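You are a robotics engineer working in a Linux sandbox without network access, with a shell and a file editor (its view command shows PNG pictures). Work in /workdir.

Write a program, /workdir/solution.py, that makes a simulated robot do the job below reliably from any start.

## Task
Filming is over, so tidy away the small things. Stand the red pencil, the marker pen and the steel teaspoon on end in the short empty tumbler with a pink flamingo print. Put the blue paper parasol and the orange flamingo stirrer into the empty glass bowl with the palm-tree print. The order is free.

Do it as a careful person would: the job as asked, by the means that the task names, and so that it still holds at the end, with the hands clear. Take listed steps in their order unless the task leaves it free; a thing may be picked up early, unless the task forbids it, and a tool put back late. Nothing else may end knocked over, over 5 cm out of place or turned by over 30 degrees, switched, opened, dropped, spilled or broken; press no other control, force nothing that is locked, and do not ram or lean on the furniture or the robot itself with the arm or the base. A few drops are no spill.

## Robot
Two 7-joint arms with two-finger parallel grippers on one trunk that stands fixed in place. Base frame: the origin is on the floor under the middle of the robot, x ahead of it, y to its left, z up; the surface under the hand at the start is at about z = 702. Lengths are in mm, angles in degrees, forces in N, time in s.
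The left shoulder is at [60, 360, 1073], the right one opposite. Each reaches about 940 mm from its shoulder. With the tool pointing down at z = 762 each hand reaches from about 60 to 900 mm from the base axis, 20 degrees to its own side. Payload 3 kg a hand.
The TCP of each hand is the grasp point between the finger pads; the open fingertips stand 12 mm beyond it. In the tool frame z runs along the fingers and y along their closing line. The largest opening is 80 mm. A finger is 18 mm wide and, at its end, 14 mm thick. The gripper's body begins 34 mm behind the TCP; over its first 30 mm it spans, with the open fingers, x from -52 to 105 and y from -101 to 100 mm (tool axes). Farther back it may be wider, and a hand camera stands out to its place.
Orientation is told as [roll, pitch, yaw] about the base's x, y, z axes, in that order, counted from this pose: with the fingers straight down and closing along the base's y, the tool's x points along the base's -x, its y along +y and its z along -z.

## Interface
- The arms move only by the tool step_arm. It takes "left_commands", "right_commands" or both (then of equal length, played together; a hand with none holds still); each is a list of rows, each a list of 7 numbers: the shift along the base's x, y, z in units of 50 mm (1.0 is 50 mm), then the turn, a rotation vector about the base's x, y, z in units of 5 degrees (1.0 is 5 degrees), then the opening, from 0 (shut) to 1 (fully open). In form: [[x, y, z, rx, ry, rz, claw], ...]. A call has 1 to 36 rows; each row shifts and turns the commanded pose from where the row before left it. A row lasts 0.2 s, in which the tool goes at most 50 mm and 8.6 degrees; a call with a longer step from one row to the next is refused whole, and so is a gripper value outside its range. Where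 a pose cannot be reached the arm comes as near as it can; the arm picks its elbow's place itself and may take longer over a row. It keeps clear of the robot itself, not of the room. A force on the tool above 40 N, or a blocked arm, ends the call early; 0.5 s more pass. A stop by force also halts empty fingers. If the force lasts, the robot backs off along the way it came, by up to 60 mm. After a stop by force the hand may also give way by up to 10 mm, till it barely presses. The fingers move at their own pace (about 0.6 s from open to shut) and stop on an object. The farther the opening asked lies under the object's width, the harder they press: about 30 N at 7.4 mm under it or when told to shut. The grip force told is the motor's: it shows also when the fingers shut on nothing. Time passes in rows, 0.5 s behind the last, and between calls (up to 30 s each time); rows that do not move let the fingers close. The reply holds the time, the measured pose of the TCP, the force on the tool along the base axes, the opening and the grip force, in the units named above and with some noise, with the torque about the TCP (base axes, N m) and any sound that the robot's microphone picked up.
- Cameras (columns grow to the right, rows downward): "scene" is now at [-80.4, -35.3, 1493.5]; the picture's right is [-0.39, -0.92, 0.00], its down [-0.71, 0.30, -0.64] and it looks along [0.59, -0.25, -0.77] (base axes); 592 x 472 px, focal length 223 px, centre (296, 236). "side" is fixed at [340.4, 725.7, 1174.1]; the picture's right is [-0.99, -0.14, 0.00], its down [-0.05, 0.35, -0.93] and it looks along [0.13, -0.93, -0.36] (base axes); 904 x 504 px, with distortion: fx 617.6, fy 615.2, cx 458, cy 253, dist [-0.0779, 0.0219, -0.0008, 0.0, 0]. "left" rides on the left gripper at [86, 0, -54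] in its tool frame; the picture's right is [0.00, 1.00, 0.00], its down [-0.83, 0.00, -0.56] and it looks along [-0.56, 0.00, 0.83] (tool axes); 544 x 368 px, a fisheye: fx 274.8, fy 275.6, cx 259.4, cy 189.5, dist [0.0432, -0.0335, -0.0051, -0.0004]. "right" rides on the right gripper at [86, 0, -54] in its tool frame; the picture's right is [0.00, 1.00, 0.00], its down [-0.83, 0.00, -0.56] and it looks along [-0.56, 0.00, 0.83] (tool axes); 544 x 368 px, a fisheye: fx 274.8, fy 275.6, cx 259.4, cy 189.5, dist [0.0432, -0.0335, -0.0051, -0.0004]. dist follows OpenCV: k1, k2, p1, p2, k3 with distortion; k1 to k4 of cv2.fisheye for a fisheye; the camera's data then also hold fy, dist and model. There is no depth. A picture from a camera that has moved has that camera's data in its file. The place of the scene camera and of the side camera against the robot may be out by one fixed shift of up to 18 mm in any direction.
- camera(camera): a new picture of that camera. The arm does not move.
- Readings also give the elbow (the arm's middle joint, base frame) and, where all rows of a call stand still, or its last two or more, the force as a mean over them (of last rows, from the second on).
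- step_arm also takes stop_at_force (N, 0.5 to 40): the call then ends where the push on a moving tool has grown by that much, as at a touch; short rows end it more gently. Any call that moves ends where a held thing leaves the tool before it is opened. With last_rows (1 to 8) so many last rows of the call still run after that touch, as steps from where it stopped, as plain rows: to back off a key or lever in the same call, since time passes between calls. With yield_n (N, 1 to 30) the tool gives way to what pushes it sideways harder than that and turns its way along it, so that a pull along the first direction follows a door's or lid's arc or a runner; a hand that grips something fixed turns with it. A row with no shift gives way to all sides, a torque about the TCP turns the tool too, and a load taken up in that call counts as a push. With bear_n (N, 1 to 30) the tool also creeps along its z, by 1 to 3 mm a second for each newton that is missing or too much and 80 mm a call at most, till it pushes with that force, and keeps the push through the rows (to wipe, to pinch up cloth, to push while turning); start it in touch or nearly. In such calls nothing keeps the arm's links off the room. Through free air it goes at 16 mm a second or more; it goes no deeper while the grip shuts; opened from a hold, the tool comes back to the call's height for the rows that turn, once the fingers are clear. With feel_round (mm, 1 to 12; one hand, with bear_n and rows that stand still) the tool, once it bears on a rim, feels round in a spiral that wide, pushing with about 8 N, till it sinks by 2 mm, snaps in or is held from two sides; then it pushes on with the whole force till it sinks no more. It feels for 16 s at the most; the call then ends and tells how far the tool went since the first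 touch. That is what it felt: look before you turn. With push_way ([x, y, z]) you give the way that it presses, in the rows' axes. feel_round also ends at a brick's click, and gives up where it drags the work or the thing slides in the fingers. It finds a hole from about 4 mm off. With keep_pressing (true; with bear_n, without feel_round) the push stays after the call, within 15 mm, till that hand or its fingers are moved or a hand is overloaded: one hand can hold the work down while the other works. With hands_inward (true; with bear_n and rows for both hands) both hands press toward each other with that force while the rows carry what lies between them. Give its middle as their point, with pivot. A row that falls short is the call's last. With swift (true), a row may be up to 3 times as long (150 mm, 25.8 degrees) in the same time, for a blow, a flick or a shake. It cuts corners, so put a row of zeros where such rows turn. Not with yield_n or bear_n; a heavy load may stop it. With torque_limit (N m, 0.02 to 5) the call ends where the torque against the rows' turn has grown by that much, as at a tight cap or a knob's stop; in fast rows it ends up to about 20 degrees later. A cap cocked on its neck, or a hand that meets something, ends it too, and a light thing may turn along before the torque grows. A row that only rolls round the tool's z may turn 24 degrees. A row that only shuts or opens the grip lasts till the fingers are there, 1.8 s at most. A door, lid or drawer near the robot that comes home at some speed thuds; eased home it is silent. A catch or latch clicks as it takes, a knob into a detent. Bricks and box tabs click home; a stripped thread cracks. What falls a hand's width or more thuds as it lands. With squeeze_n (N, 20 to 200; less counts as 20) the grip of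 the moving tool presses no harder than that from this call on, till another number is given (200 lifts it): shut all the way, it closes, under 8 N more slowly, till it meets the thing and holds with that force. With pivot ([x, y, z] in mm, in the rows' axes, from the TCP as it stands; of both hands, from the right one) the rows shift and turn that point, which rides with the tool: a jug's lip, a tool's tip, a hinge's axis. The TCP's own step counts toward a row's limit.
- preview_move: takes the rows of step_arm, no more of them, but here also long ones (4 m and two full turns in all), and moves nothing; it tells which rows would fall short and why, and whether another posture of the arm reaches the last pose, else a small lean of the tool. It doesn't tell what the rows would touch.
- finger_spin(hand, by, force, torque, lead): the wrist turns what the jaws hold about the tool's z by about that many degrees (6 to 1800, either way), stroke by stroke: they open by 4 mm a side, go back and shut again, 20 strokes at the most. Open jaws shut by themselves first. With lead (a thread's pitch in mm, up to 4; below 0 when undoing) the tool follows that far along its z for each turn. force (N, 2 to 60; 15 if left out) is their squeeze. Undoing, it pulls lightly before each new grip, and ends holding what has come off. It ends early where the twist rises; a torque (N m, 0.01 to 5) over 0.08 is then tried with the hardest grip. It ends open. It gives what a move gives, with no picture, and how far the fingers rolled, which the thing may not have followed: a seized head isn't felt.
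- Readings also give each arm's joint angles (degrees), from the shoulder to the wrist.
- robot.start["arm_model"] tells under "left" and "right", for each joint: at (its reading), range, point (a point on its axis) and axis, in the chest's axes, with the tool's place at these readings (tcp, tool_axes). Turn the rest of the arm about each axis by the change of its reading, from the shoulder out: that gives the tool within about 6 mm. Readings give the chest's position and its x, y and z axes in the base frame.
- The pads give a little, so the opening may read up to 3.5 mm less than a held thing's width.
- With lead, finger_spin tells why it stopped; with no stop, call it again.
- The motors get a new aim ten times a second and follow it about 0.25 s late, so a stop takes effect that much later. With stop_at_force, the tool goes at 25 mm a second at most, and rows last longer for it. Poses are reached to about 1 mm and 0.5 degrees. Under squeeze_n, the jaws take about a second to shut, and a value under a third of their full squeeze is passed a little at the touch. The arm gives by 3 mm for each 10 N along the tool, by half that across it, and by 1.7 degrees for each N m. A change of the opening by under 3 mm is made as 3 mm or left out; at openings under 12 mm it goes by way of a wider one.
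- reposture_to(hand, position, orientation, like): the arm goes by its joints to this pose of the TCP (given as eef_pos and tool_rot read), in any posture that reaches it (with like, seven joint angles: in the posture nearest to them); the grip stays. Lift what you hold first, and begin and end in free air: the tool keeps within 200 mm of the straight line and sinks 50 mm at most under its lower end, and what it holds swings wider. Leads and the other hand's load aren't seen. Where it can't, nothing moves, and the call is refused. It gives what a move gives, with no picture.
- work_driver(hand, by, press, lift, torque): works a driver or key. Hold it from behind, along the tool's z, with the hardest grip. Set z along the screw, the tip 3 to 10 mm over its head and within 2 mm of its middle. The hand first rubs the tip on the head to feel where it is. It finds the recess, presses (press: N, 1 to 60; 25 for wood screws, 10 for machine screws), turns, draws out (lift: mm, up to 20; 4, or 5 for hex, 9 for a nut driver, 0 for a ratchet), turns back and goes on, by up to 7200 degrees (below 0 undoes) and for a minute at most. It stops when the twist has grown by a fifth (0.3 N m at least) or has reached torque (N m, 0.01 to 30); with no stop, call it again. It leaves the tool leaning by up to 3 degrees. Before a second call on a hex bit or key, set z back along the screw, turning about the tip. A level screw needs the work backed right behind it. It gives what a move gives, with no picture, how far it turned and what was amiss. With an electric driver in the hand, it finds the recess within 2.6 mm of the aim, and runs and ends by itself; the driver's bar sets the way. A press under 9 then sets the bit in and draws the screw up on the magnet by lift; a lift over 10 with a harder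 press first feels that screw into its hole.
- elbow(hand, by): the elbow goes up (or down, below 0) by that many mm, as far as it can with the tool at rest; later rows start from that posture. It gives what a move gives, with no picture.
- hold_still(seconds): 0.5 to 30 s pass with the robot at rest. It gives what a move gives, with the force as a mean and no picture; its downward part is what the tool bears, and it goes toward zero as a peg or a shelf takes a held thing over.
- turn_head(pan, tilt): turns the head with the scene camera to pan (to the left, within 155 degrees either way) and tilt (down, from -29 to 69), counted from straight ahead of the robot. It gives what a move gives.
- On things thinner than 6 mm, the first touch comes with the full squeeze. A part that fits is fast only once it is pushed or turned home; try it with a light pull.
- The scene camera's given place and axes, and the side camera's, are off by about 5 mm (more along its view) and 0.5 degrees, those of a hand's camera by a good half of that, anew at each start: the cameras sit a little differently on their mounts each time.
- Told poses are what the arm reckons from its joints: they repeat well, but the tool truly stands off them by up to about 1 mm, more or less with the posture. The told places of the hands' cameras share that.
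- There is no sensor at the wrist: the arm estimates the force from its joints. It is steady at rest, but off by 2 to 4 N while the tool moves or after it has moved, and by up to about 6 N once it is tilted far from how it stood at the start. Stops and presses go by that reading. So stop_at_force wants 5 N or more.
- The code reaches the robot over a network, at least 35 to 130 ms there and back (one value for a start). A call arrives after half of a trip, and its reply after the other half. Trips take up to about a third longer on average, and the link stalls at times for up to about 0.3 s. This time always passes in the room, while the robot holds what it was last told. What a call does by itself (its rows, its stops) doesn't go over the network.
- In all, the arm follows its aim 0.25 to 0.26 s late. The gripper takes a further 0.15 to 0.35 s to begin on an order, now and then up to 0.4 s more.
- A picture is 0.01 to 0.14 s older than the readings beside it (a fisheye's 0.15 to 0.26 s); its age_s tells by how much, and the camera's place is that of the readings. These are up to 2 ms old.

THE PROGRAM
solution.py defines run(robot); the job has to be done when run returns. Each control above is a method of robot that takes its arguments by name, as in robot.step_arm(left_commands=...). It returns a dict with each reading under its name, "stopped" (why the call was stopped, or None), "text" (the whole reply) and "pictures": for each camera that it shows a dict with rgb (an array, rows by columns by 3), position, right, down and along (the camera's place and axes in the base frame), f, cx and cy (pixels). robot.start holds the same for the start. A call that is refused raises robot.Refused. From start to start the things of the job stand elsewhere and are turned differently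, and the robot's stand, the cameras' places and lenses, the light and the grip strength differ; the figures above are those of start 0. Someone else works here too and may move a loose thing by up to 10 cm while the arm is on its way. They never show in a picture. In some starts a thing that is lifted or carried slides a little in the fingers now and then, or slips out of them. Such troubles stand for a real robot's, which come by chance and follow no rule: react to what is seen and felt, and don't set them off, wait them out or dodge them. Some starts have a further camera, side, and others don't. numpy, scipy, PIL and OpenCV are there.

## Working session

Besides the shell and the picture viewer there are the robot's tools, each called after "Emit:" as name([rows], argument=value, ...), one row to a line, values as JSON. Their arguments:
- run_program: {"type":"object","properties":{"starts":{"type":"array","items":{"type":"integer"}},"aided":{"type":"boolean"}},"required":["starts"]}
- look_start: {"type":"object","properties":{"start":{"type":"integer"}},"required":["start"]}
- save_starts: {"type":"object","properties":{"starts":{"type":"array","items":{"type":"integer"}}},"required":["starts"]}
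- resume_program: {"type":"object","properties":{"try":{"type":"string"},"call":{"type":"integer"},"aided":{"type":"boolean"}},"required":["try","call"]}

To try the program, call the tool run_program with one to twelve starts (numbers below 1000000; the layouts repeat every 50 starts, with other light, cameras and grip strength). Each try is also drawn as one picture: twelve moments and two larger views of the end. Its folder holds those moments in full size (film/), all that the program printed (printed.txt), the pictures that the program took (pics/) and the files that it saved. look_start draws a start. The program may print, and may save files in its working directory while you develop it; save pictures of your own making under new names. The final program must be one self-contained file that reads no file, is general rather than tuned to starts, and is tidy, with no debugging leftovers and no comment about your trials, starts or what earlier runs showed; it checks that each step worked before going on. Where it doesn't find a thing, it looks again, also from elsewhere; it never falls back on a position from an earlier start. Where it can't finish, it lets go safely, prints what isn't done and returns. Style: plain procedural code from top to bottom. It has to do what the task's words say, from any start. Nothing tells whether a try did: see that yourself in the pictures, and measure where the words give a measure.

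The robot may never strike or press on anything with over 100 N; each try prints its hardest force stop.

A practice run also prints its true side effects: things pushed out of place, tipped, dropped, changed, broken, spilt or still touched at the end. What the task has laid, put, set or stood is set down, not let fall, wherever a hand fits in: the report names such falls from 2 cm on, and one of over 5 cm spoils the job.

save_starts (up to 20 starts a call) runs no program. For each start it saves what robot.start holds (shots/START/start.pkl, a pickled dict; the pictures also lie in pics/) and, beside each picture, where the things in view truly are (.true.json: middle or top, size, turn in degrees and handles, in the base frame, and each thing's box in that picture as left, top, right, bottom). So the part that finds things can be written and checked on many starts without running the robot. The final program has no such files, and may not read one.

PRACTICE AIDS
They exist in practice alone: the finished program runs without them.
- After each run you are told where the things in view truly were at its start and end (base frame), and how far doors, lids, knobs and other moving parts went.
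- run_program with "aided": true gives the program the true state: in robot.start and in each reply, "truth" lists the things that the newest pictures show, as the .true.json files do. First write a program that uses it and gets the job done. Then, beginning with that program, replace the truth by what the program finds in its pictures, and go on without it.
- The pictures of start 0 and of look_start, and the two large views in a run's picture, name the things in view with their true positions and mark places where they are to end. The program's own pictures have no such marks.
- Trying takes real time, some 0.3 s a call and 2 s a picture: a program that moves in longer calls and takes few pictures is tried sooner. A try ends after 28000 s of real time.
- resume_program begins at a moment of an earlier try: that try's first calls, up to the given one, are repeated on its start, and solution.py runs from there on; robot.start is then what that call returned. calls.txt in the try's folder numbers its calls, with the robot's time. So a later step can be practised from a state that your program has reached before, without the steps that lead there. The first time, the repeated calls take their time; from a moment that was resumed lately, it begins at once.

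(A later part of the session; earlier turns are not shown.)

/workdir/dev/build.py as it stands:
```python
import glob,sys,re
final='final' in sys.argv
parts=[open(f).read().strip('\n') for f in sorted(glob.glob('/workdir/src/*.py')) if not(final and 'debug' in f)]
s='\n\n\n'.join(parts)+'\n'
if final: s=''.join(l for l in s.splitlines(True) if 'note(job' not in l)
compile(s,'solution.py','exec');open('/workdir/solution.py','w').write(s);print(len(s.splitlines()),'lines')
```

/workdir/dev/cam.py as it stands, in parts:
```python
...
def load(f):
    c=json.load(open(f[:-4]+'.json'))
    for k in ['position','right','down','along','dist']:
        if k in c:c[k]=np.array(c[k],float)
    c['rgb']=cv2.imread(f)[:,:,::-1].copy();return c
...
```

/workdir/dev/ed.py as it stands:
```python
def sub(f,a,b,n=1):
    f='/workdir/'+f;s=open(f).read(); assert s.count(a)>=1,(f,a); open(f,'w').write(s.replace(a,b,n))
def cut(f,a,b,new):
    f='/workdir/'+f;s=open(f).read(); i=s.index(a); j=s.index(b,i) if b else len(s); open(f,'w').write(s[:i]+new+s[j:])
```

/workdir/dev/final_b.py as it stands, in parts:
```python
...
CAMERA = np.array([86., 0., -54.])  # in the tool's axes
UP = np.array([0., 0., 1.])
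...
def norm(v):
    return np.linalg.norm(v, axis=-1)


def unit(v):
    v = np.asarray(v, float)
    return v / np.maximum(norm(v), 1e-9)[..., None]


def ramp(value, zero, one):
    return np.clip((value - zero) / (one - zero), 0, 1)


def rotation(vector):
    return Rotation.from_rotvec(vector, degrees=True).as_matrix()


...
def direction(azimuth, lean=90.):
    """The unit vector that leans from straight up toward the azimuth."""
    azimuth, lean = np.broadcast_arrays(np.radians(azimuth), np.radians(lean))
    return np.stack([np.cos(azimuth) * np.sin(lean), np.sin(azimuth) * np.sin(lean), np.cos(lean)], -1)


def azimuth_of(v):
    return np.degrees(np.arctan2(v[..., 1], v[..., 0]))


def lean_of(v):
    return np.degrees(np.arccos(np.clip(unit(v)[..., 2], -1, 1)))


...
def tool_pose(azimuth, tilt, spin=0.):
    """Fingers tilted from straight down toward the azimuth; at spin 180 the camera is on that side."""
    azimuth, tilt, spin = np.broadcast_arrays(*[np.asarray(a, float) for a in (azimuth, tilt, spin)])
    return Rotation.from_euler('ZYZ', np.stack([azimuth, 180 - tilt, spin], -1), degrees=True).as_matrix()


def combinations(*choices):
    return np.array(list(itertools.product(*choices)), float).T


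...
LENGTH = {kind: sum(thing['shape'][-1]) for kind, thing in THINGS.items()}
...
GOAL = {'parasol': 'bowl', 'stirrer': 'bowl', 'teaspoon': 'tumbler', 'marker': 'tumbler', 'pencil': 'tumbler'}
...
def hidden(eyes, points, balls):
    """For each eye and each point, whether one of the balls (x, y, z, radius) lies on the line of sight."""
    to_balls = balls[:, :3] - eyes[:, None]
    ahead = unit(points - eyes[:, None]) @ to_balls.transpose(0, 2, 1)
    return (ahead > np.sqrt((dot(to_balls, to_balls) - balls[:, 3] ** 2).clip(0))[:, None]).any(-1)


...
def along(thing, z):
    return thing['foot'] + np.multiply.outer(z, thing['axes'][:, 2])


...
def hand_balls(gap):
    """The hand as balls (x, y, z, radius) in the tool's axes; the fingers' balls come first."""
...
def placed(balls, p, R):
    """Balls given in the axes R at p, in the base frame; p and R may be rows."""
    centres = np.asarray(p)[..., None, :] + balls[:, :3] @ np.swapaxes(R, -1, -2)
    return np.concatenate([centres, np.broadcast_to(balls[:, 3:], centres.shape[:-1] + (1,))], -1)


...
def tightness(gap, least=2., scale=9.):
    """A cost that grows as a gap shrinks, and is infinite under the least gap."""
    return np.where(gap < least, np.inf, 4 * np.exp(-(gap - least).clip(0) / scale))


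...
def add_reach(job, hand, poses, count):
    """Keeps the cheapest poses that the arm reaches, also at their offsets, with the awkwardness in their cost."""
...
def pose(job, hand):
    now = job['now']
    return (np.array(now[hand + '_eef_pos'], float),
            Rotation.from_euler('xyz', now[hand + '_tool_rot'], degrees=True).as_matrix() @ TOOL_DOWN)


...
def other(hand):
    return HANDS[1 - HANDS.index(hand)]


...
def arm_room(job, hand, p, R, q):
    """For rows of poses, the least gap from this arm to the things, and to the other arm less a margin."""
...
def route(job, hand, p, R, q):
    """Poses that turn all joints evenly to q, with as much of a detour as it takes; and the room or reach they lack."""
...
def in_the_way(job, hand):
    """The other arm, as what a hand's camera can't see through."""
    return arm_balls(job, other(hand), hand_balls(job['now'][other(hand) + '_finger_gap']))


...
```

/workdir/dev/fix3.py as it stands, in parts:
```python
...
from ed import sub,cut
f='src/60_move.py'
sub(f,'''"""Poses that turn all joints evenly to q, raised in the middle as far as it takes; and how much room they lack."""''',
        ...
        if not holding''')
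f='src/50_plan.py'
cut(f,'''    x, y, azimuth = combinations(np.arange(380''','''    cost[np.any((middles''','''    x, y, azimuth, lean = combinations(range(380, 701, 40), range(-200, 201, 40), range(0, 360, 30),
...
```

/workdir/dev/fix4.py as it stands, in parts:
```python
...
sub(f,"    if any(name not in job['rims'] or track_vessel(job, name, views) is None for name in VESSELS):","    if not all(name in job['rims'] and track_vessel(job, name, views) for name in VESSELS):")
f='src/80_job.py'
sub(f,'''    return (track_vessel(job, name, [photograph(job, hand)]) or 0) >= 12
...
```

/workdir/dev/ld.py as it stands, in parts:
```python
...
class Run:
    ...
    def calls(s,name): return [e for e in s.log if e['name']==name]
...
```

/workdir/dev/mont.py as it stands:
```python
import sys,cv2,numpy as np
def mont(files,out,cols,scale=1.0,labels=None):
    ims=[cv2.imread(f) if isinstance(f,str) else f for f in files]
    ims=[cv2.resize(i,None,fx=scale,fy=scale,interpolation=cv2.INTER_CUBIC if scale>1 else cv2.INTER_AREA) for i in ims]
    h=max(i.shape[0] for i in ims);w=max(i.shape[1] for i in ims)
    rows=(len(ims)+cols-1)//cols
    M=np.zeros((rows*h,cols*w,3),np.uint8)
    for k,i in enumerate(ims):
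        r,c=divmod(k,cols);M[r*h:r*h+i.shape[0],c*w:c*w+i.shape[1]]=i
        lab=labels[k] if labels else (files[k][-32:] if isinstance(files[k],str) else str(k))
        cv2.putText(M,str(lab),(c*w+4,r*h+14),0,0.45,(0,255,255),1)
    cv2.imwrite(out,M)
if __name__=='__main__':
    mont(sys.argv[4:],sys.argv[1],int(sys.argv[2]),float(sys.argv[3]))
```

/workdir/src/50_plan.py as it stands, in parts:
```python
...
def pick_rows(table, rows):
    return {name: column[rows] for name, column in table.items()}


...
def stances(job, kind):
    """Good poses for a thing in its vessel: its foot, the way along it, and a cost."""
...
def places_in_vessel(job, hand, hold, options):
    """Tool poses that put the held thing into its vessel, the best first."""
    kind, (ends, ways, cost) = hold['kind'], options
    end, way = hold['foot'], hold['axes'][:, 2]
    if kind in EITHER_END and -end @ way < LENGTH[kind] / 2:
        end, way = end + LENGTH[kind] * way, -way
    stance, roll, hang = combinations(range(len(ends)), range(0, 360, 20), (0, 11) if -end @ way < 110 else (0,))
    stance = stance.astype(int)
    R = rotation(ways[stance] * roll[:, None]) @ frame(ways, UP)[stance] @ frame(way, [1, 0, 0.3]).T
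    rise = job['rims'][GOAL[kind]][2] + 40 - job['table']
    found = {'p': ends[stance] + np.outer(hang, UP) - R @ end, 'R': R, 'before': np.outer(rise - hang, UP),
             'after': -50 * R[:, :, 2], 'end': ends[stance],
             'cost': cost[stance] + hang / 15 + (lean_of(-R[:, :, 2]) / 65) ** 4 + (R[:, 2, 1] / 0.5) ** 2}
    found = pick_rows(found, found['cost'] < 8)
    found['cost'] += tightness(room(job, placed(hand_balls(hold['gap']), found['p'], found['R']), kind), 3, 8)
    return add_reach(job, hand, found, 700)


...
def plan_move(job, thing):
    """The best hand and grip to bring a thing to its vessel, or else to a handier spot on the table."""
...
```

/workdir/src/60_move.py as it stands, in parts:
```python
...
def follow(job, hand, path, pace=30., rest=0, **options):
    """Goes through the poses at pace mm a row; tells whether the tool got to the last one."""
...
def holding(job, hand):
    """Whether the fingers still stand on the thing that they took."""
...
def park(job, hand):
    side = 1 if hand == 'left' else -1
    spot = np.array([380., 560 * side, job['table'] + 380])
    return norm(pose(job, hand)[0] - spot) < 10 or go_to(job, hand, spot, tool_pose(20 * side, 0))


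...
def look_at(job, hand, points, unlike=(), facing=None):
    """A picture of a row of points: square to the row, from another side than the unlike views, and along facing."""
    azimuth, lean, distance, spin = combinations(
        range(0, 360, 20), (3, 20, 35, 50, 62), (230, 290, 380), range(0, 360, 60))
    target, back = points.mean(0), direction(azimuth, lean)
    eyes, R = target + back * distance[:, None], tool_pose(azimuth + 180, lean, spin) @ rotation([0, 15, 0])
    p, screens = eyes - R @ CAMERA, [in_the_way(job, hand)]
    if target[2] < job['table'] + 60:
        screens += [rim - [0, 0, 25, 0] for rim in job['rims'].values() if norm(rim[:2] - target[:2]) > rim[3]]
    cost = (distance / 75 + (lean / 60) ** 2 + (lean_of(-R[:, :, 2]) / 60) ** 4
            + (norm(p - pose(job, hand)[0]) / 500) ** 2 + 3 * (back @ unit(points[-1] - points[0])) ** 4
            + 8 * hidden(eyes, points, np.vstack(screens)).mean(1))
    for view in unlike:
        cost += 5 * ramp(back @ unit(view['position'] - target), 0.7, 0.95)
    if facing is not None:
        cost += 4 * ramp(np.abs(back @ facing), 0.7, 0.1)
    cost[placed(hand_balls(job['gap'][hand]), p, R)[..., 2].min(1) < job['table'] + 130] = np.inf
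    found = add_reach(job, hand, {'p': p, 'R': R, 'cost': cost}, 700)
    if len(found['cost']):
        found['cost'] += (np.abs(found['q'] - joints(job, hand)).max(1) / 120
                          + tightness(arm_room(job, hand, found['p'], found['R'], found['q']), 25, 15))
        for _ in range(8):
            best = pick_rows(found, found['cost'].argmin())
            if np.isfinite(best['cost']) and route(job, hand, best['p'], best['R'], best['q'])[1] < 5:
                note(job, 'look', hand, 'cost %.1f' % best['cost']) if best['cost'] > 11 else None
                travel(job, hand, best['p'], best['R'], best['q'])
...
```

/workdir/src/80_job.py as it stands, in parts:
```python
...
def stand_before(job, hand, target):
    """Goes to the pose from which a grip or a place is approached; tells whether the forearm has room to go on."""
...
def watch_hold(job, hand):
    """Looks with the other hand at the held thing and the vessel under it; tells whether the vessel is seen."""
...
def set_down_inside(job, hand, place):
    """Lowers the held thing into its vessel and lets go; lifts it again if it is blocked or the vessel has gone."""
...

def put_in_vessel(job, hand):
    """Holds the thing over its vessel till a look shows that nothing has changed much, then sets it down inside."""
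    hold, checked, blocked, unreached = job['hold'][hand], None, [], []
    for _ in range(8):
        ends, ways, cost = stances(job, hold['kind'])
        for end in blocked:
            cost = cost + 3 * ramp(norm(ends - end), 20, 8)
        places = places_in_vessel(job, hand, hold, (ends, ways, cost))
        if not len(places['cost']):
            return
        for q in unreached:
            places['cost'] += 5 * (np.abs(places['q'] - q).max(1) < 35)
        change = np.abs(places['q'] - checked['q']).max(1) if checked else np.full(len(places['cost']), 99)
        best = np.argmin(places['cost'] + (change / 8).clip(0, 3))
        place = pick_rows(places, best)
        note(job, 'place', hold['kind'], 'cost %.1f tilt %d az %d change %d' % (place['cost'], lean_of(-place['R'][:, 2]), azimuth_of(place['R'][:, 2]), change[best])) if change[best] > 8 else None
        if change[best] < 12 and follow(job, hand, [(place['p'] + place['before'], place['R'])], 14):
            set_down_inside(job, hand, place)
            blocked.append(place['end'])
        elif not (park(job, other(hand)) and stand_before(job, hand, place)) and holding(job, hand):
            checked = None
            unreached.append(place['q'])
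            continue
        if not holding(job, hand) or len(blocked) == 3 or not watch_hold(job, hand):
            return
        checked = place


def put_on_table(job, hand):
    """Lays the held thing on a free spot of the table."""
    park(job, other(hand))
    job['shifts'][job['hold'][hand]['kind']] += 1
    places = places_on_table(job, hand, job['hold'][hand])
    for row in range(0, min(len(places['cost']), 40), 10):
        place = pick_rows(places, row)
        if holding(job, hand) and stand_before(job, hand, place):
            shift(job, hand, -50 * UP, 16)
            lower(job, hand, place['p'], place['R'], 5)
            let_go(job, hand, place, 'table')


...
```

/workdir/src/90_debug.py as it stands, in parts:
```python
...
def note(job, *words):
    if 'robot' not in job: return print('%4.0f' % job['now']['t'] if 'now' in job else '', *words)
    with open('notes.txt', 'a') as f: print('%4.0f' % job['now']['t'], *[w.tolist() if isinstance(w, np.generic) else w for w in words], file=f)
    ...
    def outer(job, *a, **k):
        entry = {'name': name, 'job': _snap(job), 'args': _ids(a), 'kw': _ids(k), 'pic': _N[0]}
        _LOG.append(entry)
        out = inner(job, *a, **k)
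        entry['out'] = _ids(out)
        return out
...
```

Emit:
resume_program(try="033_start48", call=138, aided=true)

```text
start 48: the program ran to its end; ended at 429 s after 0 calls; force stops 0; side effects: marker is still touched; picture: runs/035_start48/film.png
truly, at the start (base frame, mm): pencil middle [353.0, 77.0, 706.0], turned 34.0 degrees; flamingo tumbler middle [751.0, 221.0, 745.0], turned -25.0 degrees; marker pen middle [498.0, 52.0, 711.0], turned -56.0 degrees; teaspoon middle [510.0, 250.0, 709.0], turned -33.0 degrees; paper cocktail parasol middle [871.0, 19.0, 830.0], turned -85.0 degrees; medium palm-print bowl middle [611.0, -173.0, 742.0], turned 8.0 degrees; flamingo stirrer middle [888.0, 29.0, 808.0], turned -89.0 degrees; palm-print tumbler middle [470.0, -350.0, 745.0], turned -90.0 degrees; big palm-print bowl middle [850.0, -206.0, 758.0], turned -90.0 degrees; potted climbing plant middle [740.0, -470.0, 815.0], turned -90.0 degrees; small palm-print bowl middle [310.0, -180.0, 738.0], turned -90.0 degrees; spotted paper straw middle [892.0, 15.0, 825.0], turned -88.0 degrees; small flamingo bowl middle [330.0, -340.0, 738.0], turned -90.0 degrees; tall flamingo glass middle [879.0, 20.0, 782.0], turned -90.0 degrees
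truly, at the end (base frame, mm): pencil middle [353.0, 77.0, 706.0], turned 34.0 degrees; flamingo tumbler middle [751.0, 221.0, 745.0], turned -25.0 degrees; marker pen middle [761.0, 226.0, 903.0], turned -76.0 degrees; teaspoon middle [755.0, 236.0, 767.0], turned -104.0 degrees; paper cocktail parasol middle [608.0, -171.0, 725.0], turned 160.0 degrees; medium palm-print bowl middle [611.0, -173.0, 742.0], turned 8.0 degrees; flamingo stirrer middle [577.0, -164.0, 758.0], turned 169.0 degrees; spotted paper straw middle [892.0, 20.0, 825.0], turned -78.0 degrees; tall flamingo glass middle [879.0, 20.0, 782.0], turned -90.0 degrees; flour scoop middle [380.0, -570.0, 723.0], turned -90.0 degrees; small nursery pot middle [545.0, -520.0, 744.0], turned -90.0 degrees; wooden spoon middle [250.0, -570.0, 710.0], turned -90.0 degrees; small flamingo bowl middle [330.0, -340.0, 738.0], turned -90.0 degrees; palm-print tumbler middle [470.0, -350.0, 745.0], turned -90.0 degrees; potted tradescantia middle [316.0, -862.0, 863.0], turned -90.0 degrees; kitchen scale tare button middle [499.0, -780.0, 721.0], slid to -0.0 (shut 0.0, open 2.0)
truly, parts that move: kitchen scale tare button slides from 0 (shut) to 2 (open) mm: -0 at the start, -0 to -0 on the way, -0 at the end; left table drawer slides from 0 (shut) to 300 (open) mm: 0 at the start, 0 to 0 on the way, 0 at the end; pull-out reading board slides from 0 (shut) to 150 (open) mm: 150 at the start, 150 to 150 on the way, 150 at the end
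t: 428.9
left_eef_pos: [758.3, 233.2, 951.4]
left_tool_rot: [11.8, 62.2, -83.6]
left_contact_force: [2.8, 3.7, -2.2]
left_mean force: [2.94, 3.79, -2.22]
left_ft_torque: [0.06, 0.11, 0.44]
left_finger_gap: 15.7
left_grip_force: 38.2
left_joint angles: [20.0, 50.2, 7.2, 70.2, -62.6, 92.7, -47.9]
left_elbow: [334.0, 249.0, 1212.9]
right_eef_pos: [379.9, -560.1, 1082.3]
right_tool_rot: [-0.1, 0.0, -19.9]
right_contact_force: [-0.1, 0.6, 0.4]
right_mean force: [-0.16, 0.69, 0.5]
right_ft_torque: [-0.16, 0.13, -0.02]
right_finger_gap: 80.0
right_grip_force: 0.0
right_joint angles: [17.5, -43.1, -43.1, 145.7, -29.7, 71.2, 13.4]
right_elbow: [-87.2, -465.9, 1345.0]
left joints allow a turn about the tool's z of: [160.0, -170.0]
chest position: [0.0, 0.0, 1073.0]
chest axes: [[1.0, 0.0, 0.0], [0.0, 1.0, 0.0], [0.0, 0.0, 1.0]]
head pan, tilt: [0.7, 52.5]
```

```bash
cd /workdir && cp dev/final_b.py solution.py
```

```text
(no output)
```

```bash
cd /workdir && grep -v " track " runs/034_start48/notes.txt | sed -n '51,70p' | cut -c1-150; cat > dev/t_watch.py <<'E'
import sys; sys.path.insert(0,'/workdir/dev')
import ld; from ld import *
ld.note=lambda *a:None
r=Run('034_start48')
for e in r.calls('watch_hold'):
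    job=e['job'];h=e['args'][0];hand=other(h)
    hold,(p0,R0)=job['hold'][h],pose(job,h);name=GOAL[hold['kind']]
    points = np.vstack([p0 + along(hold, np.linspace(0, LENGTH[hold['kind']], 7)) @ R0.T, job['rims'][name][:3] - np.outer([0, 20, 40], UP)])
    points=points[np.argsort(points[:,2])];facing=R0[:,1]
    azimuth, lean, distance, spin = combinations(range(0, 360, 20), (3, 20, 35, 50, 62,72), (230, 290, 380,480), range(0, 360, 60))
    target, back = points.mean(0), direction(azimuth, lean)
    eyes, R = target + back * distance[:, None], tool_pose(azimuth + 180, lean, spin) @ rotation([0, 15, 0])
    p, screens = eyes - R @ CAMERA, [in_the_way(job, hand)]
    hid=hidden(eyes, points, np.vstack(screens)).mean(1)
    cost = (distance / 75 + (lean / 60) ** 2 + (lean_of(-R[:, :, 2]) / 60) ** 4 + (norm(p - pose(job, hand)[0]) / 500) ** 2 + 3 * (back @ unit(points[-1] - points[0])) ** 4 + 8 * hid)
    cost += 4 * ramp(np.abs(back @ facing), 0.7, 0.1)
    cost[placed(hand_balls(job['gap'][hand]), p, R)[..., 2].min(1) < job['table'] + 130] = np.inf
    f=add_reach(job,hand,{'p':p,'R':R,'cost':cost,'az':azimuth,'lean':lean,'d':distance,'hid':hid},7000)
    gap=arm_room(job,hand,f['p'],f['R'],f['q']);f['cost']+=tightness(gap,25,15)
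    print(int(job['now']['t']),hold['kind'],h,e['out'],'az',azimuth_of(R0[:,2]).round(),'reach',len(gap),'room',(gap>25).sum())
    for i in np.argsort(f['cost'])[:4]: print('     cost %.1f az %d lean %d d %d hid %.1f gap %.0f lack %.0f'%(f['cost'][i],f['az'][i],f['lean'][i],f['d'][i],f['hid'][i],gap[i],route(job,hand,f['p'][i],f['R'][i],f['q'][i])[1]))
E
python3 dev/t_watch.py
```

```text
 511 grip marker 15.7 for 18.0 [-0.5 -0.3  0.9]
 514 place marker cost 3.3 tilt 63 az 82 change 99
 520 look right cost 23.0
 525 hold marker 0.17 0.25 by 53.0 gap 15.8
 534 left STOP stopped in row 21 (left hand): the force on the tool changed by as much as was asked; the commanded pose now l short [-0.6  0.5 -5.5]
 534 lowered, short 5.6
 558 rec marker tum 0.41 tab 0.35 [764. 239. 783.] [ 0.13 -0.36 -0.92]
 569 rec pencil tab 0.98 [351.  75. 706.] [-0.83 -0.56  0.  ]
 569 PLAN pencil left tumbler cost 0.646 total 2.38 z 28 tilt -25 flip -1 gap 27
 593 left STOP stopped in row 10 (left hand): the force on the tool changed by as much as was asked; the commanded pose now l short [-0.4 -0.3 -1.8]
 598 grip pencil 5.9 for 7.4 [0.4 0.3 0.8]
 601 place pencil cost 1.7 tilt 50 az -81 change 99
 615 hold pencil 0.74 0.74 by 6.0 gap 5.9
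 623 lowered, short 0.6
 645 rec pencil tum 0.47 tab 0.41 [730. 203. 786.] [ 0.19  0.48 -0.85]
 645 rec marker tum 0.37 tab 0.26 [766. 239. 782.] [ 0.08 -0.41 -0.91]
158 parasol right True az -106.0 reach 964 room 90
     cost 11.8 az 140 lean 62 d 480 hid 0.1 gap 55 lack 0
     cost 12.2 az 140 lean 62 d 480 hid 0.1 gap 55 lack 0
     cost 12.4 az 140 lean 62 d 480 hid 0.1 gap 55 lack 0
     cost 12.6 az 160 lean 62 d 480 hid 0.1 gap 55 lack 0
259 stirrer left True az -178.0 reach 1532 room 255
     cost 7.5 az 260 lean 62 d 380 hid 0.0 gap 55 lack 0
     cost 7.8 az 280 lean 50 d 380 hid 0.1 gap 55 lack 0
     cost 8.1 az 280 lean 50 d 380 hid 0.1 gap 55 lack 0
     cost 8.3 az 280 lean 62 d 380 hid 0.1 gap 55 lack 0
357 teaspoon left True az 75.0 reach 512 room 60
     cost 15.5 az 280 lean 72 d 480 hid 0.3 gap 55 lack 0
     cost 15.8 az 280 lean 72 d 380 hid 0.3 gap 35 lack 0
     cost 16.5 az 280 lean 62 d 480 hid 0.5 gap 55 lack 0
     cost 16.6 az 280 lean 72 d 380 hid 0.3 gap 33 lack 0
433 marker left False az 83.0 reach 502 room 43
     cost 15.5 az 220 lean 72 d 480 hid 0.2 gap 50 lack 0
     cost 15.8 az 240 lean 62 d 480 hid 0.4 gap 55 lack 0
     cost 15.8 az 240 lean 72 d 480 hid 0.3 gap 48 lack 0
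     cost 15.8 az 240 lean 72 d 480 hid 0.3 gap 55 lack 0
519 marker left True az 83.0 reach 495 room 41
     cost 15.4 az 220 lean 72 d 480 hid 0.2 gap 55 lack 0
     cost 15.8 az 240 lean 72 d 480 hid 0.3 gap 55 lack 0
     cost 15.9 az 240 lean 72 d 480 hid 0.3 gap 47 lack 0
     cost 16.0 az 280 lean 72 d 480 hid 0.2 gap 55 lack 0
608 pencil left True az -81.0 reach 577 room 324
     cost 9.3 az 200 lean 50 d 290 hid 0.1 gap 55 lack 0
     cost 9.5 az 200 lean 62 d 290 hid 0.0 gap 55 lack 0
     cost 9.5 az 220 lean 62 d 290 hid 0.1 gap 51 lack 0
     cost 10.1 az 220 lean 50 d 290 hid 0.1 gap 55 lack 0
```

```bash
cd /workdir && cat > dev/t_stat.py <<'E'
import glob,re,pickle,numpy as np
rows=[]
for f in sorted(glob.glob('runs/0[23]*/notes.txt')):
    if int(f[5:8])<21: continue
    try: log=pickle.load(open(f.replace('notes.txt','log.pkl'),'rb'))
    except Exception: continue
    J=[e['job'] for e in log if 'job' in e and 'tumbler' in e['job']['rims']]
    if not J: continue
    rims=J[-1]['rims'];hand=None;pl=None;lc=0
    for l in open(f):
        w=l.split()
        if len(w)<3: continue
        if w[1]=='PLAN' and len(w)>4: hand,goal=w[3],w[4]
        if w[1]=='place': pl=(int(w[6]),int(w[8]));lc=0
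        if w[1]=='look' and pl: lc=float(w[4])
        if w[1]=='hold' and pl and goal in rims:
            s=1 if hand=='left' else -1
            rows.append((f[5:-10],w[2],hand,rims[goal][0],rims[goal][1]*s,np.sin(np.radians(pl[0]))*np.sin(np.radians(pl[1]))*s,lc,max(float(w[3]),float(w[4]))));pl=None
print(len(rows))
for r in sorted(rows,key=lambda r:-r[6])[:28]: print('%s %s %s x %d y %d out %.2f look %.1f score %.2f'%r)
a=np.array([r[3:] for r in rows])
for y0,y1 in ((-400,-100),(-100,50),(50,150),(150,400)):
    print(y0,y1,*['| %d: %.1f %.2f'%(m.sum(),a[m,3].clip(10).mean(),a[m,4].mean()) if m.any() else '| -' for m in [(a[:,1]>=y0)&(a[:,1]<y1)&(a[:,2]>=o0)&(a[:,2]<o1) for o0,o1 in ((-1,-.4),(-.4,0),(0,.3),(.3,.6),(.6,1))]])
E
python3 dev/t_stat.py
```

```text
275
034_start48 marker left x 751 y 218 out 0.88 look 23.0 score 0.25
034_start48 teaspoon left x 751 y 218 out 0.80 look 19.4 score 0.24
024_start150 teaspoon right x 656 y 158 out 0.83 look 17.4 score 0.42
021_start715 parasol right x 627 y 241 out 0.59 look 16.5 score 0.74
028_start2215 parasol right x 626 y 240 out 0.59 look 15.9 score 0.60
021_start150 teaspoon right x 593 y 107 out 0.83 look 15.8 score 0.34
021_start958 parasol right x 611 y 258 out 0.57 look 15.8 score 0.73
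034_start4649 parasol right x 629 y 212 out 0.59 look 15.8 score 0.63
024_start1317 parasol right x 603 y 224 out 0.57 look 14.9 score 0.63
034_start48 parasol right x 610 y 172 out 0.57 look 14.9 score 0.54
021_start150 parasol right x 622 y 318 out 0.57 look 14.2 score 0.67
032_start3830 parasol right x 596 y 221 out 0.57 look 14.2 score 0.57
024_start150 parasol right x 626 y 326 out 0.57 look 14.1 score 0.68
028_start2324 parasol right x 623 y 323 out 0.57 look 14.1 score 0.71
032_start4236 parasol right x 615 y 178 out 0.57 look 14.1 score 0.71
021_start928 parasol right x 625 y 274 out 0.57 look 14.0 score 0.74
032_start4032 parasol right x 622 y 276 out 0.57 look 14.0 score 0.70
032_start4337 parasol right x 588 y 196 out 0.57 look 14.0 score 0.60
024_start1002 parasol right x 609 y 180 out 0.57 look 13.9 score 0.70
030_start3333 teaspoon left x 543 y 30 out 0.83 look 13.5 score 0.48
024_start1002 teaspoon left x 701 y 12 out 0.72 look 13.1 score 0.39
024_start209 pencil left x 754 y 246 out 0.65 look 12.7 score 0.65
024_start1523 teaspoon left x 653 y -41 out 0.65 look 12.6 score 0.44
032_start4438 pencil left x 452 y 24 out 0.93 look 12.2 score 0.56
024_start1523 parasol right x 626 y 271 out -0.06 look 11.8 score 0.49
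028_start2809 pencil left x 750 y 247 out -0.81 look 11.4 score 0.88
021_start826 pencil left x 755 y 238 out -0.81 look 11.3 score 0.88
021_start826 teaspoon left x 755 y 238 out -0.60 look 11.2 score 0.66
-400 -100 | 39: 10.0 0.70 | 27: 10.0 0.63 | 51: 10.0 0.60 | 1: 10.0 0.72 | -
-100 50 | 35: 10.0 0.70 | 14: 10.0 0.66 | 3: 10.0 0.59 | 1: 10.0 0.50 | 6: 12.1 0.47
50 150 | 28: 10.0 0.72 | 13: 10.0 0.67 | 3: 10.3 0.66 | 1: 10.0 0.72 | 1: 15.8 0.34
150 400 | 29: 10.1 0.68 | 2: 10.9 0.57 | 2: 10.0 0.62 | 15: 14.7 0.66 | 4: 18.1 0.39
```

```bash
cd /workdir && python3 - <<'E'
import sys; sys.path.insert(0,'dev')
from ed import *
sub('src/50_plan.py',"""    found = pick_rows(found, found['cost'] < 8)
""","""    found, own_side = pick_rows(found, found['cost'] < 8), 1 if hand == 'left' else -1
    screening = ramp(own_side * found['R'][:, 1, 2], 0.55, 0.75) * ramp(own_side * found['p'][:, 1], -150, 50)
    found['cost'] += 3 * screening  # a hand that points outward stands between the vessel and the other hand's camera
""")
sub('src/60_move.py',"(230, 290, 380), range(0, 360, 60))","(230, 290, 380, 470), range(0, 360, 60))")
sub('src/60_move.py',"cost = (distance / 75 + (lean / 60) ** 2","cost = (distance / 75 + 2 * (distance > 400) + (lean / 60) ** 2")
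sub('src/60_move.py',"{'p': p, 'R': R, 'cost': cost}, 700)","{'p': p, 'R': R, 'cost': cost}, 1100)")
cut('src/80_job.py',"def put_in_vessel(job, hand):","def put_on_table(job, hand):",'''def put_in_vessel(job, hand):
    """Holds the thing over its vessel till a look shows that nothing has changed much, then sets it down inside."""
    hold, checked, blocked, unfit = job['hold'][hand], None, [], []
    for _ in range(8):
        ends, ways, cost = stances(job, hold['kind'])
        for end in blocked:
            cost = cost + 3 * ramp(norm(ends - end), 20, 8)
        places = places_in_vessel(job, hand, hold, (ends, ways, cost))
        if not len(places['cost']):
            return
        for q in unfit:
            places['cost'] += 5 * (np.abs(places['q'] - q).max(1) < 35)
        change = np.abs(places['q'] - checked['q']).max(1) if checked else np.full(len(places['cost']), 99)
        best = np.argmin(places['cost'] + (change / 8).clip(0, 3))
        place = pick_rows(places, best)
        note(job, 'place', hold['kind'], 'cost %.1f tilt %d az %d change %d' % (place['cost'], lean_of(-place['R'][:, 2]), azimuth_of(place['R'][:, 2]), change[best])) if change[best] > 8 else None
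        if change[best] < 12 and follow(job, hand, [(place['p'] + place['before'], place['R'])], 14):
            set_down_inside(job, hand, place)
            blocked.append(place['end'])
            arrived = True
        else:
            arrived = park(job, other(hand)) and stand_before(job, hand, place)
        if not holding(job, hand) or len(blocked) == 3:
            return
        checked = place if arrived and watch_hold(job, hand) else None
        if not checked:
            unfit.append(place['q'])
        if len(unfit) == 4:
            return


''')
E
cat > dev/t_watch2.py <<'E'
import sys; sys.path.insert(0,'/workdir/dev')
import ld; from ld import *
ld.note=lambda j,*a:print('   note',*a)
ld.travel=lambda job,hand,p,R,q:print('   go',p.round(),'lean',lean_of(-R[:,2]).round())
ld.photograph=lambda *a:None
r=Run('034_start48')
for e in r.calls('watch_hold'):
    job=e['job'];h=e['args'][0];hand=other(h)
    hold,(p0,R0)=job['hold'][h],pose(job,h);name=GOAL[hold['kind']]
    points = np.vstack([p0 + along(hold, np.linspace(0, LENGTH[hold['kind']], 7)) @ R0.T, job['rims'][name][:3] - np.outer([0, 20, 40], UP)])
    print(hold['kind']);t0=time.time();look_at(job,hand,points[np.argsort(points[:,2])],[],R0[:,1]);print('   %.1fs'%(time.time()-t0))
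for run in ('034_start48','024_start150','030_start3333','032_start4438','024_start1002'):
  for e in Run(run).calls('plan_move'):
    th=e['args'][0];job=e['job'];o=e['out']
    if not o or o['goal']=='table': continue
    n=plan_move(job,th)
    P=pick_rows(places_in_vessel(job,n['hand'],n['hold'],stances(job,th['kind'])),0) if n['goal']!='table' else None
    print(run,th['kind'],o['hand'],'%.1f flip %d ->'%(o['total'],o['flip']),n['hand'],n['goal'],'%.1f flip %d'%(n['total'],n['flip']),P and 'out %.2f'%(P['R'][1,2]*(1 if n['hand']=='left' else -1)),flush=True)
E
python3 dev/t_watch2.py
```

```text
parasol
   note look left cost 14.2
   go [ 368.   34. 1083.] lean 47.0
   0.4s
stirrer
   go [ 543. -406. 1055.] lean 47.0
   0.4s
teaspoon
   note look right cost 19.4
   go [ 801.  -48. 1004.] lean 65.0
   0.2s
marker
   note look right cost 18.5
   go [ 644.  -97. 1077.] lean 55.0
   0.2s
marker
   note look right cost 19.3
   go [ 645.  -96. 1077.] lean 55.0
   0.2s
pencil
   go [ 628.  108. 1038.] lean 44.0
   0.2s
034_start48 parasol right 2.7 flip 1 -> left bowl 2.7 flip -1 out -0.55
034_start48 stirrer left 6.4 flip 1 -> left bowl 6.4 flip 1 out 0.00
034_start48 teaspoon left 4.7 flip -1 -> left tumbler 4.7 flip -1 out -0.80
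034_start48 marker left 3.8 flip -1 -> right tumbler 4.1 flip 1 out -0.65
034_start48 marker left 3.5 flip -1 -> left tumbler 5.0 flip 1 out -0.77
034_start48 marker left 3.5 flip -1 -> left tumbler 5.0 flip 1 out -0.77
034_start48 pencil left 2.4 flip -1 -> left tumbler 2.4 flip -1 out -0.76
024_start150 parasol right 2.8 flip 1 -> right bowl 2.9 flip 1 out 0.44
024_start150 stirrer left 4.5 flip 1 -> left bowl 4.5 flip 1 out -0.04
024_start150 teaspoon right 5.3 flip -1 -> right tumbler 6.2 flip -1 out -0.83
024_start150 marker left 3.3 flip 1 -> left tumbler 3.3 flip 1 out -0.85
024_start150 pencil left 3.3 flip 1 -> left tumbler 3.3 flip 1 out -0.76
030_start3333 parasol left 2.7 flip -1 -> left bowl 2.7 flip -1 out -0.41
030_start3333 stirrer left 3.7 flip -1 -> left bowl 3.7 flip -1 out 0.00
030_start3333 teaspoon left 3.5 flip -1 -> left tumbler 3.5 flip -1 out -0.21
030_start3333 marker left 2.5 flip 1 -> left tumbler 2.5 flip 1 out -0.28
030_start3333 pencil left 2.5 flip 1 -> left tumbler 2.5 flip 1 out -0.77
032_start4438 parasol left 2.7 flip 1 -> left bowl 2.7 flip 1 out -0.41
032_start4438 stirrer left 3.5 flip 1 -> left bowl 3.5 flip 1 out -0.00
032_start4438 teaspoon left 2.8 flip 1 -> left tumbler 2.8 flip 1 out 0.00
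032_start4438 marker left 2.3 flip 1 -> left tumbler 2.3 flip 1 out -0.21
032_start4438 pencil left 4.8 flip 1 -> right tumbler 5.3 flip -1 out -0.70
024_start1002 parasol right 2.7 flip 1 -> left bowl 2.7 flip -1 out -0.58
024_start1002 stirrer left 3.1 flip 1 -> left bowl 3.1 flip 1 out 0.00
024_start1002 teaspoon left 3.8 flip -1 -> left tumbler 3.8 flip -1 out -0.80
024_start1002 marker left 3.3 flip -1 -> left tumbler 3.3 flip -1 out -0.65
024_start1002 pencil left 2.7 flip 1 -> left tumbler 2.7 flip 1 out -0.88
```

```bash
cd /workdir && for f in runs/02[8]*/notes.txt runs/03*/notes.txt; do grep -q "passed its limit" $f && { echo "== $f"; grep -v " track \| look \| rec " $f | grep -B2 -A2 "passed its limit" | sed 's/stopped in row/row/; s/the force on the tool//; s/(left hand)://; s/(right hand)://' | cut -c1-150; }; done; for s in 46 47 48 49; do cat runs/033_start$s/printed.txt; done
```

```text
== runs/028_start2324/notes.txt
 263 lowered, short 1.0
 315 PLAN teaspoon left tumbler cost 1.37 total 6.16 z 90 tilt 0 flip 1 gap 35
 336 left STOP row 1   passed its limit at 40 N (the readings are from after the  short [ 0.2 -0.2  0. ]
 338 grip teaspoon 2.0 for 7.0 [-0.3  0.3  0.3]
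 341 place teaspoon cost 4.7 tilt 73 az -105 change 99
== runs/028_start2428/notes.txt
 304 PLAN teaspoon left table cost 0.631 total 7.63 z 75 tilt -12 flip 1 gap 26
 320 grip teaspoon 5.5 for 6.0 [-1.3 -0.2 -0.3]
 335 left STOP row 1   passed its limit at 40 N (the readings are from after the  short [ 0.2 -0.1  0.2]
 352 PLAN teaspoon left tumbler cost 1.41 total 4.77 z 90 tilt 12 flip 1 gap 35
 380 grip teaspoon 1.6 for 7.0 [0.1 0.5 0.2]
== runs/030_start30/notes.txt
 352 lowered, short 0.9
 386 PLAN marker left tumbler cost 0.487 total 3.17 z 118 tilt 25 flip 1 gap 38
 406 left STOP row 10   passed its limit at 40 N (the readings are from after the short [-0.7 -0.9 -1.1]
 412 grip marker 15.9 for 18.0 [0.7 0.9 0.1]
 415 place marker cost 2.7 tilt 55 az -97 change 99
== runs/030_start3439/notes.txt
1832 checked tumbler 3
1832 PLAN pencil left tumbler cost 0.596 total 1.73 z 28 tilt -25 flip -1 gap 27
1851 left STOP row 1   passed its limit at 40 N (the readings are from after the  short [ 0.3  0.2 -0.5]
1856 grip pencil 6.3 for 7.4 [ 0.6 -0.1  1.3]
1859 place pencil cost 1.1 tilt 48 az -180 change 99
== runs/032_start4438/notes.txt
 465 lowered, short 2.2
 521 PLAN pencil left tumbler cost 1.73 total 4.77 z 28 tilt 0 flip 1 gap 36
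 551 left STOP row 1   passed its limit at 40 N (the readings are from after the  short [-0.1  0.1 -0.1]
 558 grip pencil 5.4 for 7.4 [ 0.4 -0.   0.6]
 561 place pencil cost 3.0 tilt 69 az 96 change 99
All put away.
All put away.
Not done: the marker is not seen in the tumbler
All put away.
```

```bash
cd /workdir && for s in 46 47 49 48; do echo "== $s"; awk 'BEGIN{t=0}{d=$2-t;t=$2; if($4=="camera"){ if(n>=5) print line; line="";n=0} else { if(n==0) line=$1"@"int($2)":"; line=line sprintf(" %.1f",d); n++}}' runs/033_start$s/calls.txt | awk -F'[@:]' '$2>290 && $2<820'; done; python3 - <<'E'
import pickle,glob,numpy as np
# force on the tool while standing at the grip, from logged runs
import re
n=0
for f in sorted(glob.glob('runs/03[24]*/notes.txt')):
    L=[l for l in open(f) if ' grip ' in l and ('pencil' in l or 'teaspoon' in l)]
    print(f[5:-10],[' '.join(l.split()[2:]) for l in L])
E
```

```text
== 46
104@335: 1.5 2.6 1.7 2.0 1.9 1.2 1.7 7.4 5.5
134@414: 1.4 2.9 1.9 1.8 1.9 1.2 1.7 5.8 7.6
165@507: 1.5 2.5 1.8 1.7 1.1 1.5 1.2 1.7 7.2 4.3
181@540: 2.0 2.3 7.8 0.8 3.8
== 47
102@326: 1.5 2.6 1.7 1.8 2.0 1.1 1.8 6.4 5.0
136@433: 1.4 2.5 1.8 0.9 1.6 1.7 2.0 1.2 1.7 8.6 0.7 4.3
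169@528: 1.6 2.5 1.8 2.0 1.9 1.2 1.7 8.2 4.3
== 49
104@344: 1.6 2.6 2.0 2.0 1.8 1.2 1.7 8.5 5.5
137@434: 1.5 2.6 2.0 2.0 2.0 1.2 1.8 6.1 5.6
169@517: 1.6 2.6 1.1 1.7 2.0 2.0 1.2 1.8 8.4 1.4 7.1
== 48
101@329: 1.5 2.6 1.9 1.8 2.0 1.1 1.8 5.1 8.1
131@412: 1.4 3.0 1.9 2.0 1.9 1.2 1.8 5.1
143@438: 7.1 1.3 2.4 1.8 2.4 3.0
154@473: 1.5 2.6 1.9 1.8 1.9 1.2 1.8 5.9
166@500: 7.0 1.4 2.6 1.9 2.4 2.6
183@565: 1.5 3.0 1.9 1.8 2.1 1.2 1.7 5.4
195@592: 7.3 1.3 2.8 1.9 2.4 2.4
206@628: 1.3 2.9 1.8 1.7 2.0 1.2 1.7 6.2
218@655: 7.4 1.4 2.5 2.0 2.3 2.7
229@692: 1.4 2.5 1.8 1.7 1.8 1.1 1.8 7.0
241@719: 7.2 1.5 2.3 1.8 2.3 3.3
256@761: 1.7 2.5 2.0 1.8 1.9 1.2 1.7 6.5 5.4
032_start3439 ['teaspoon 6.6 for 7.0 [-0.7 0.5 1. ]', 'pencil 6.3 for 7.4 [ 0.9 -0.8 0.7]']
032_start3503 ['teaspoon 7.0 for 7.5 [0.1 0.1 0.2]', 'pencil 6.1 for 7.4 [ 0.7 -0.5 0.4]']
032_start3621 ['teaspoon 6.6 for 7.0 [ 0. -0.7 0.6]', 'pencil 6.6 for 7.4 [-0.3 0.8 0.6]']
032_start3714 ['teaspoon 27.4 for 29.0 [ 0.3 -0.1 0.6]', 'teaspoon 6.3 for 7.0 [ 0.1 -0.4 0.6]', 'pencil 6.7 for 7.4 [1.4 0.8 0.3]']
032_start3830 ['teaspoon 6.5 for 7.0 [ 0.1 -0.8 0.1]', 'pencil 6.5 for 7.4 [0.8 0.9 0.1]', 'pencil 6.0 for 7.4 [0.3 0.3 0.3]']
032_start3931 ['teaspoon 6.7 for 7.0 [1.4 0.6 0. ]', 'pencil 5.5 for 7.4 [0.8 0.1 0.3]']
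032_start4032 ['teaspoon 6.2 for 7.0 [-0.3 -0.8 0.9]', 'pencil 6.6 for 7.4 [0.5 1. 0.5]']
032_start4134 ['teaspoon 6.2 for 7.0 [0.6 0. 0.3]', 'pencil 5.5 for 7.4 [0.3 0.2 0.3]']
032_start4236 ['teaspoon 6.7 for 7.0 [ 0.3 -0.3 0.1]', 'pencil 6.3 for 7.4 [0.9 0.5 0.2]']
032_start4337 ['teaspoon 6.6 for 7.0 [0.2 0.1 0.4]', 'pencil 6.6 for 7.4 [0.4 0.6 0.5]']
032_start4438 ['teaspoon 6.5 for 7.0 [-0.3 -0.6 0.2]', 'pencil 5.4 for 7.4 [ 0.4 -0. 0.6]']
032_start453 ['pencil 5.2 for 7.4 [0.2 0.7 0.9]']
034_start4546 ['teaspoon 6.4 for 7.0 [ 0.6 -0. 0.4]', 'pencil 6.8 for 7.4 [0.7 0.4 0.1]']
034_start4649 ['teaspoon 6.7 for 7.0 [-0.1 -0.1 0.4]', 'pencil 6.1 for 7.4 [0.6 0.1 0.5]']
034_start4741 ['teaspoon 6.2 for 7.0 [0.8 0.4 1.1]', 'pencil 5.6 for 7.4 [ 1.1 -0.2 0.2]']
034_start48 ['teaspoon 6.3 for 7.0 [-0.4 -0.5 0.7]', 'pencil 5.9 for 7.4 [0.4 0.3 0.8]']
```

```bash
cd /workdir && python3 dev/build.py
```

```text
1594 lines
```

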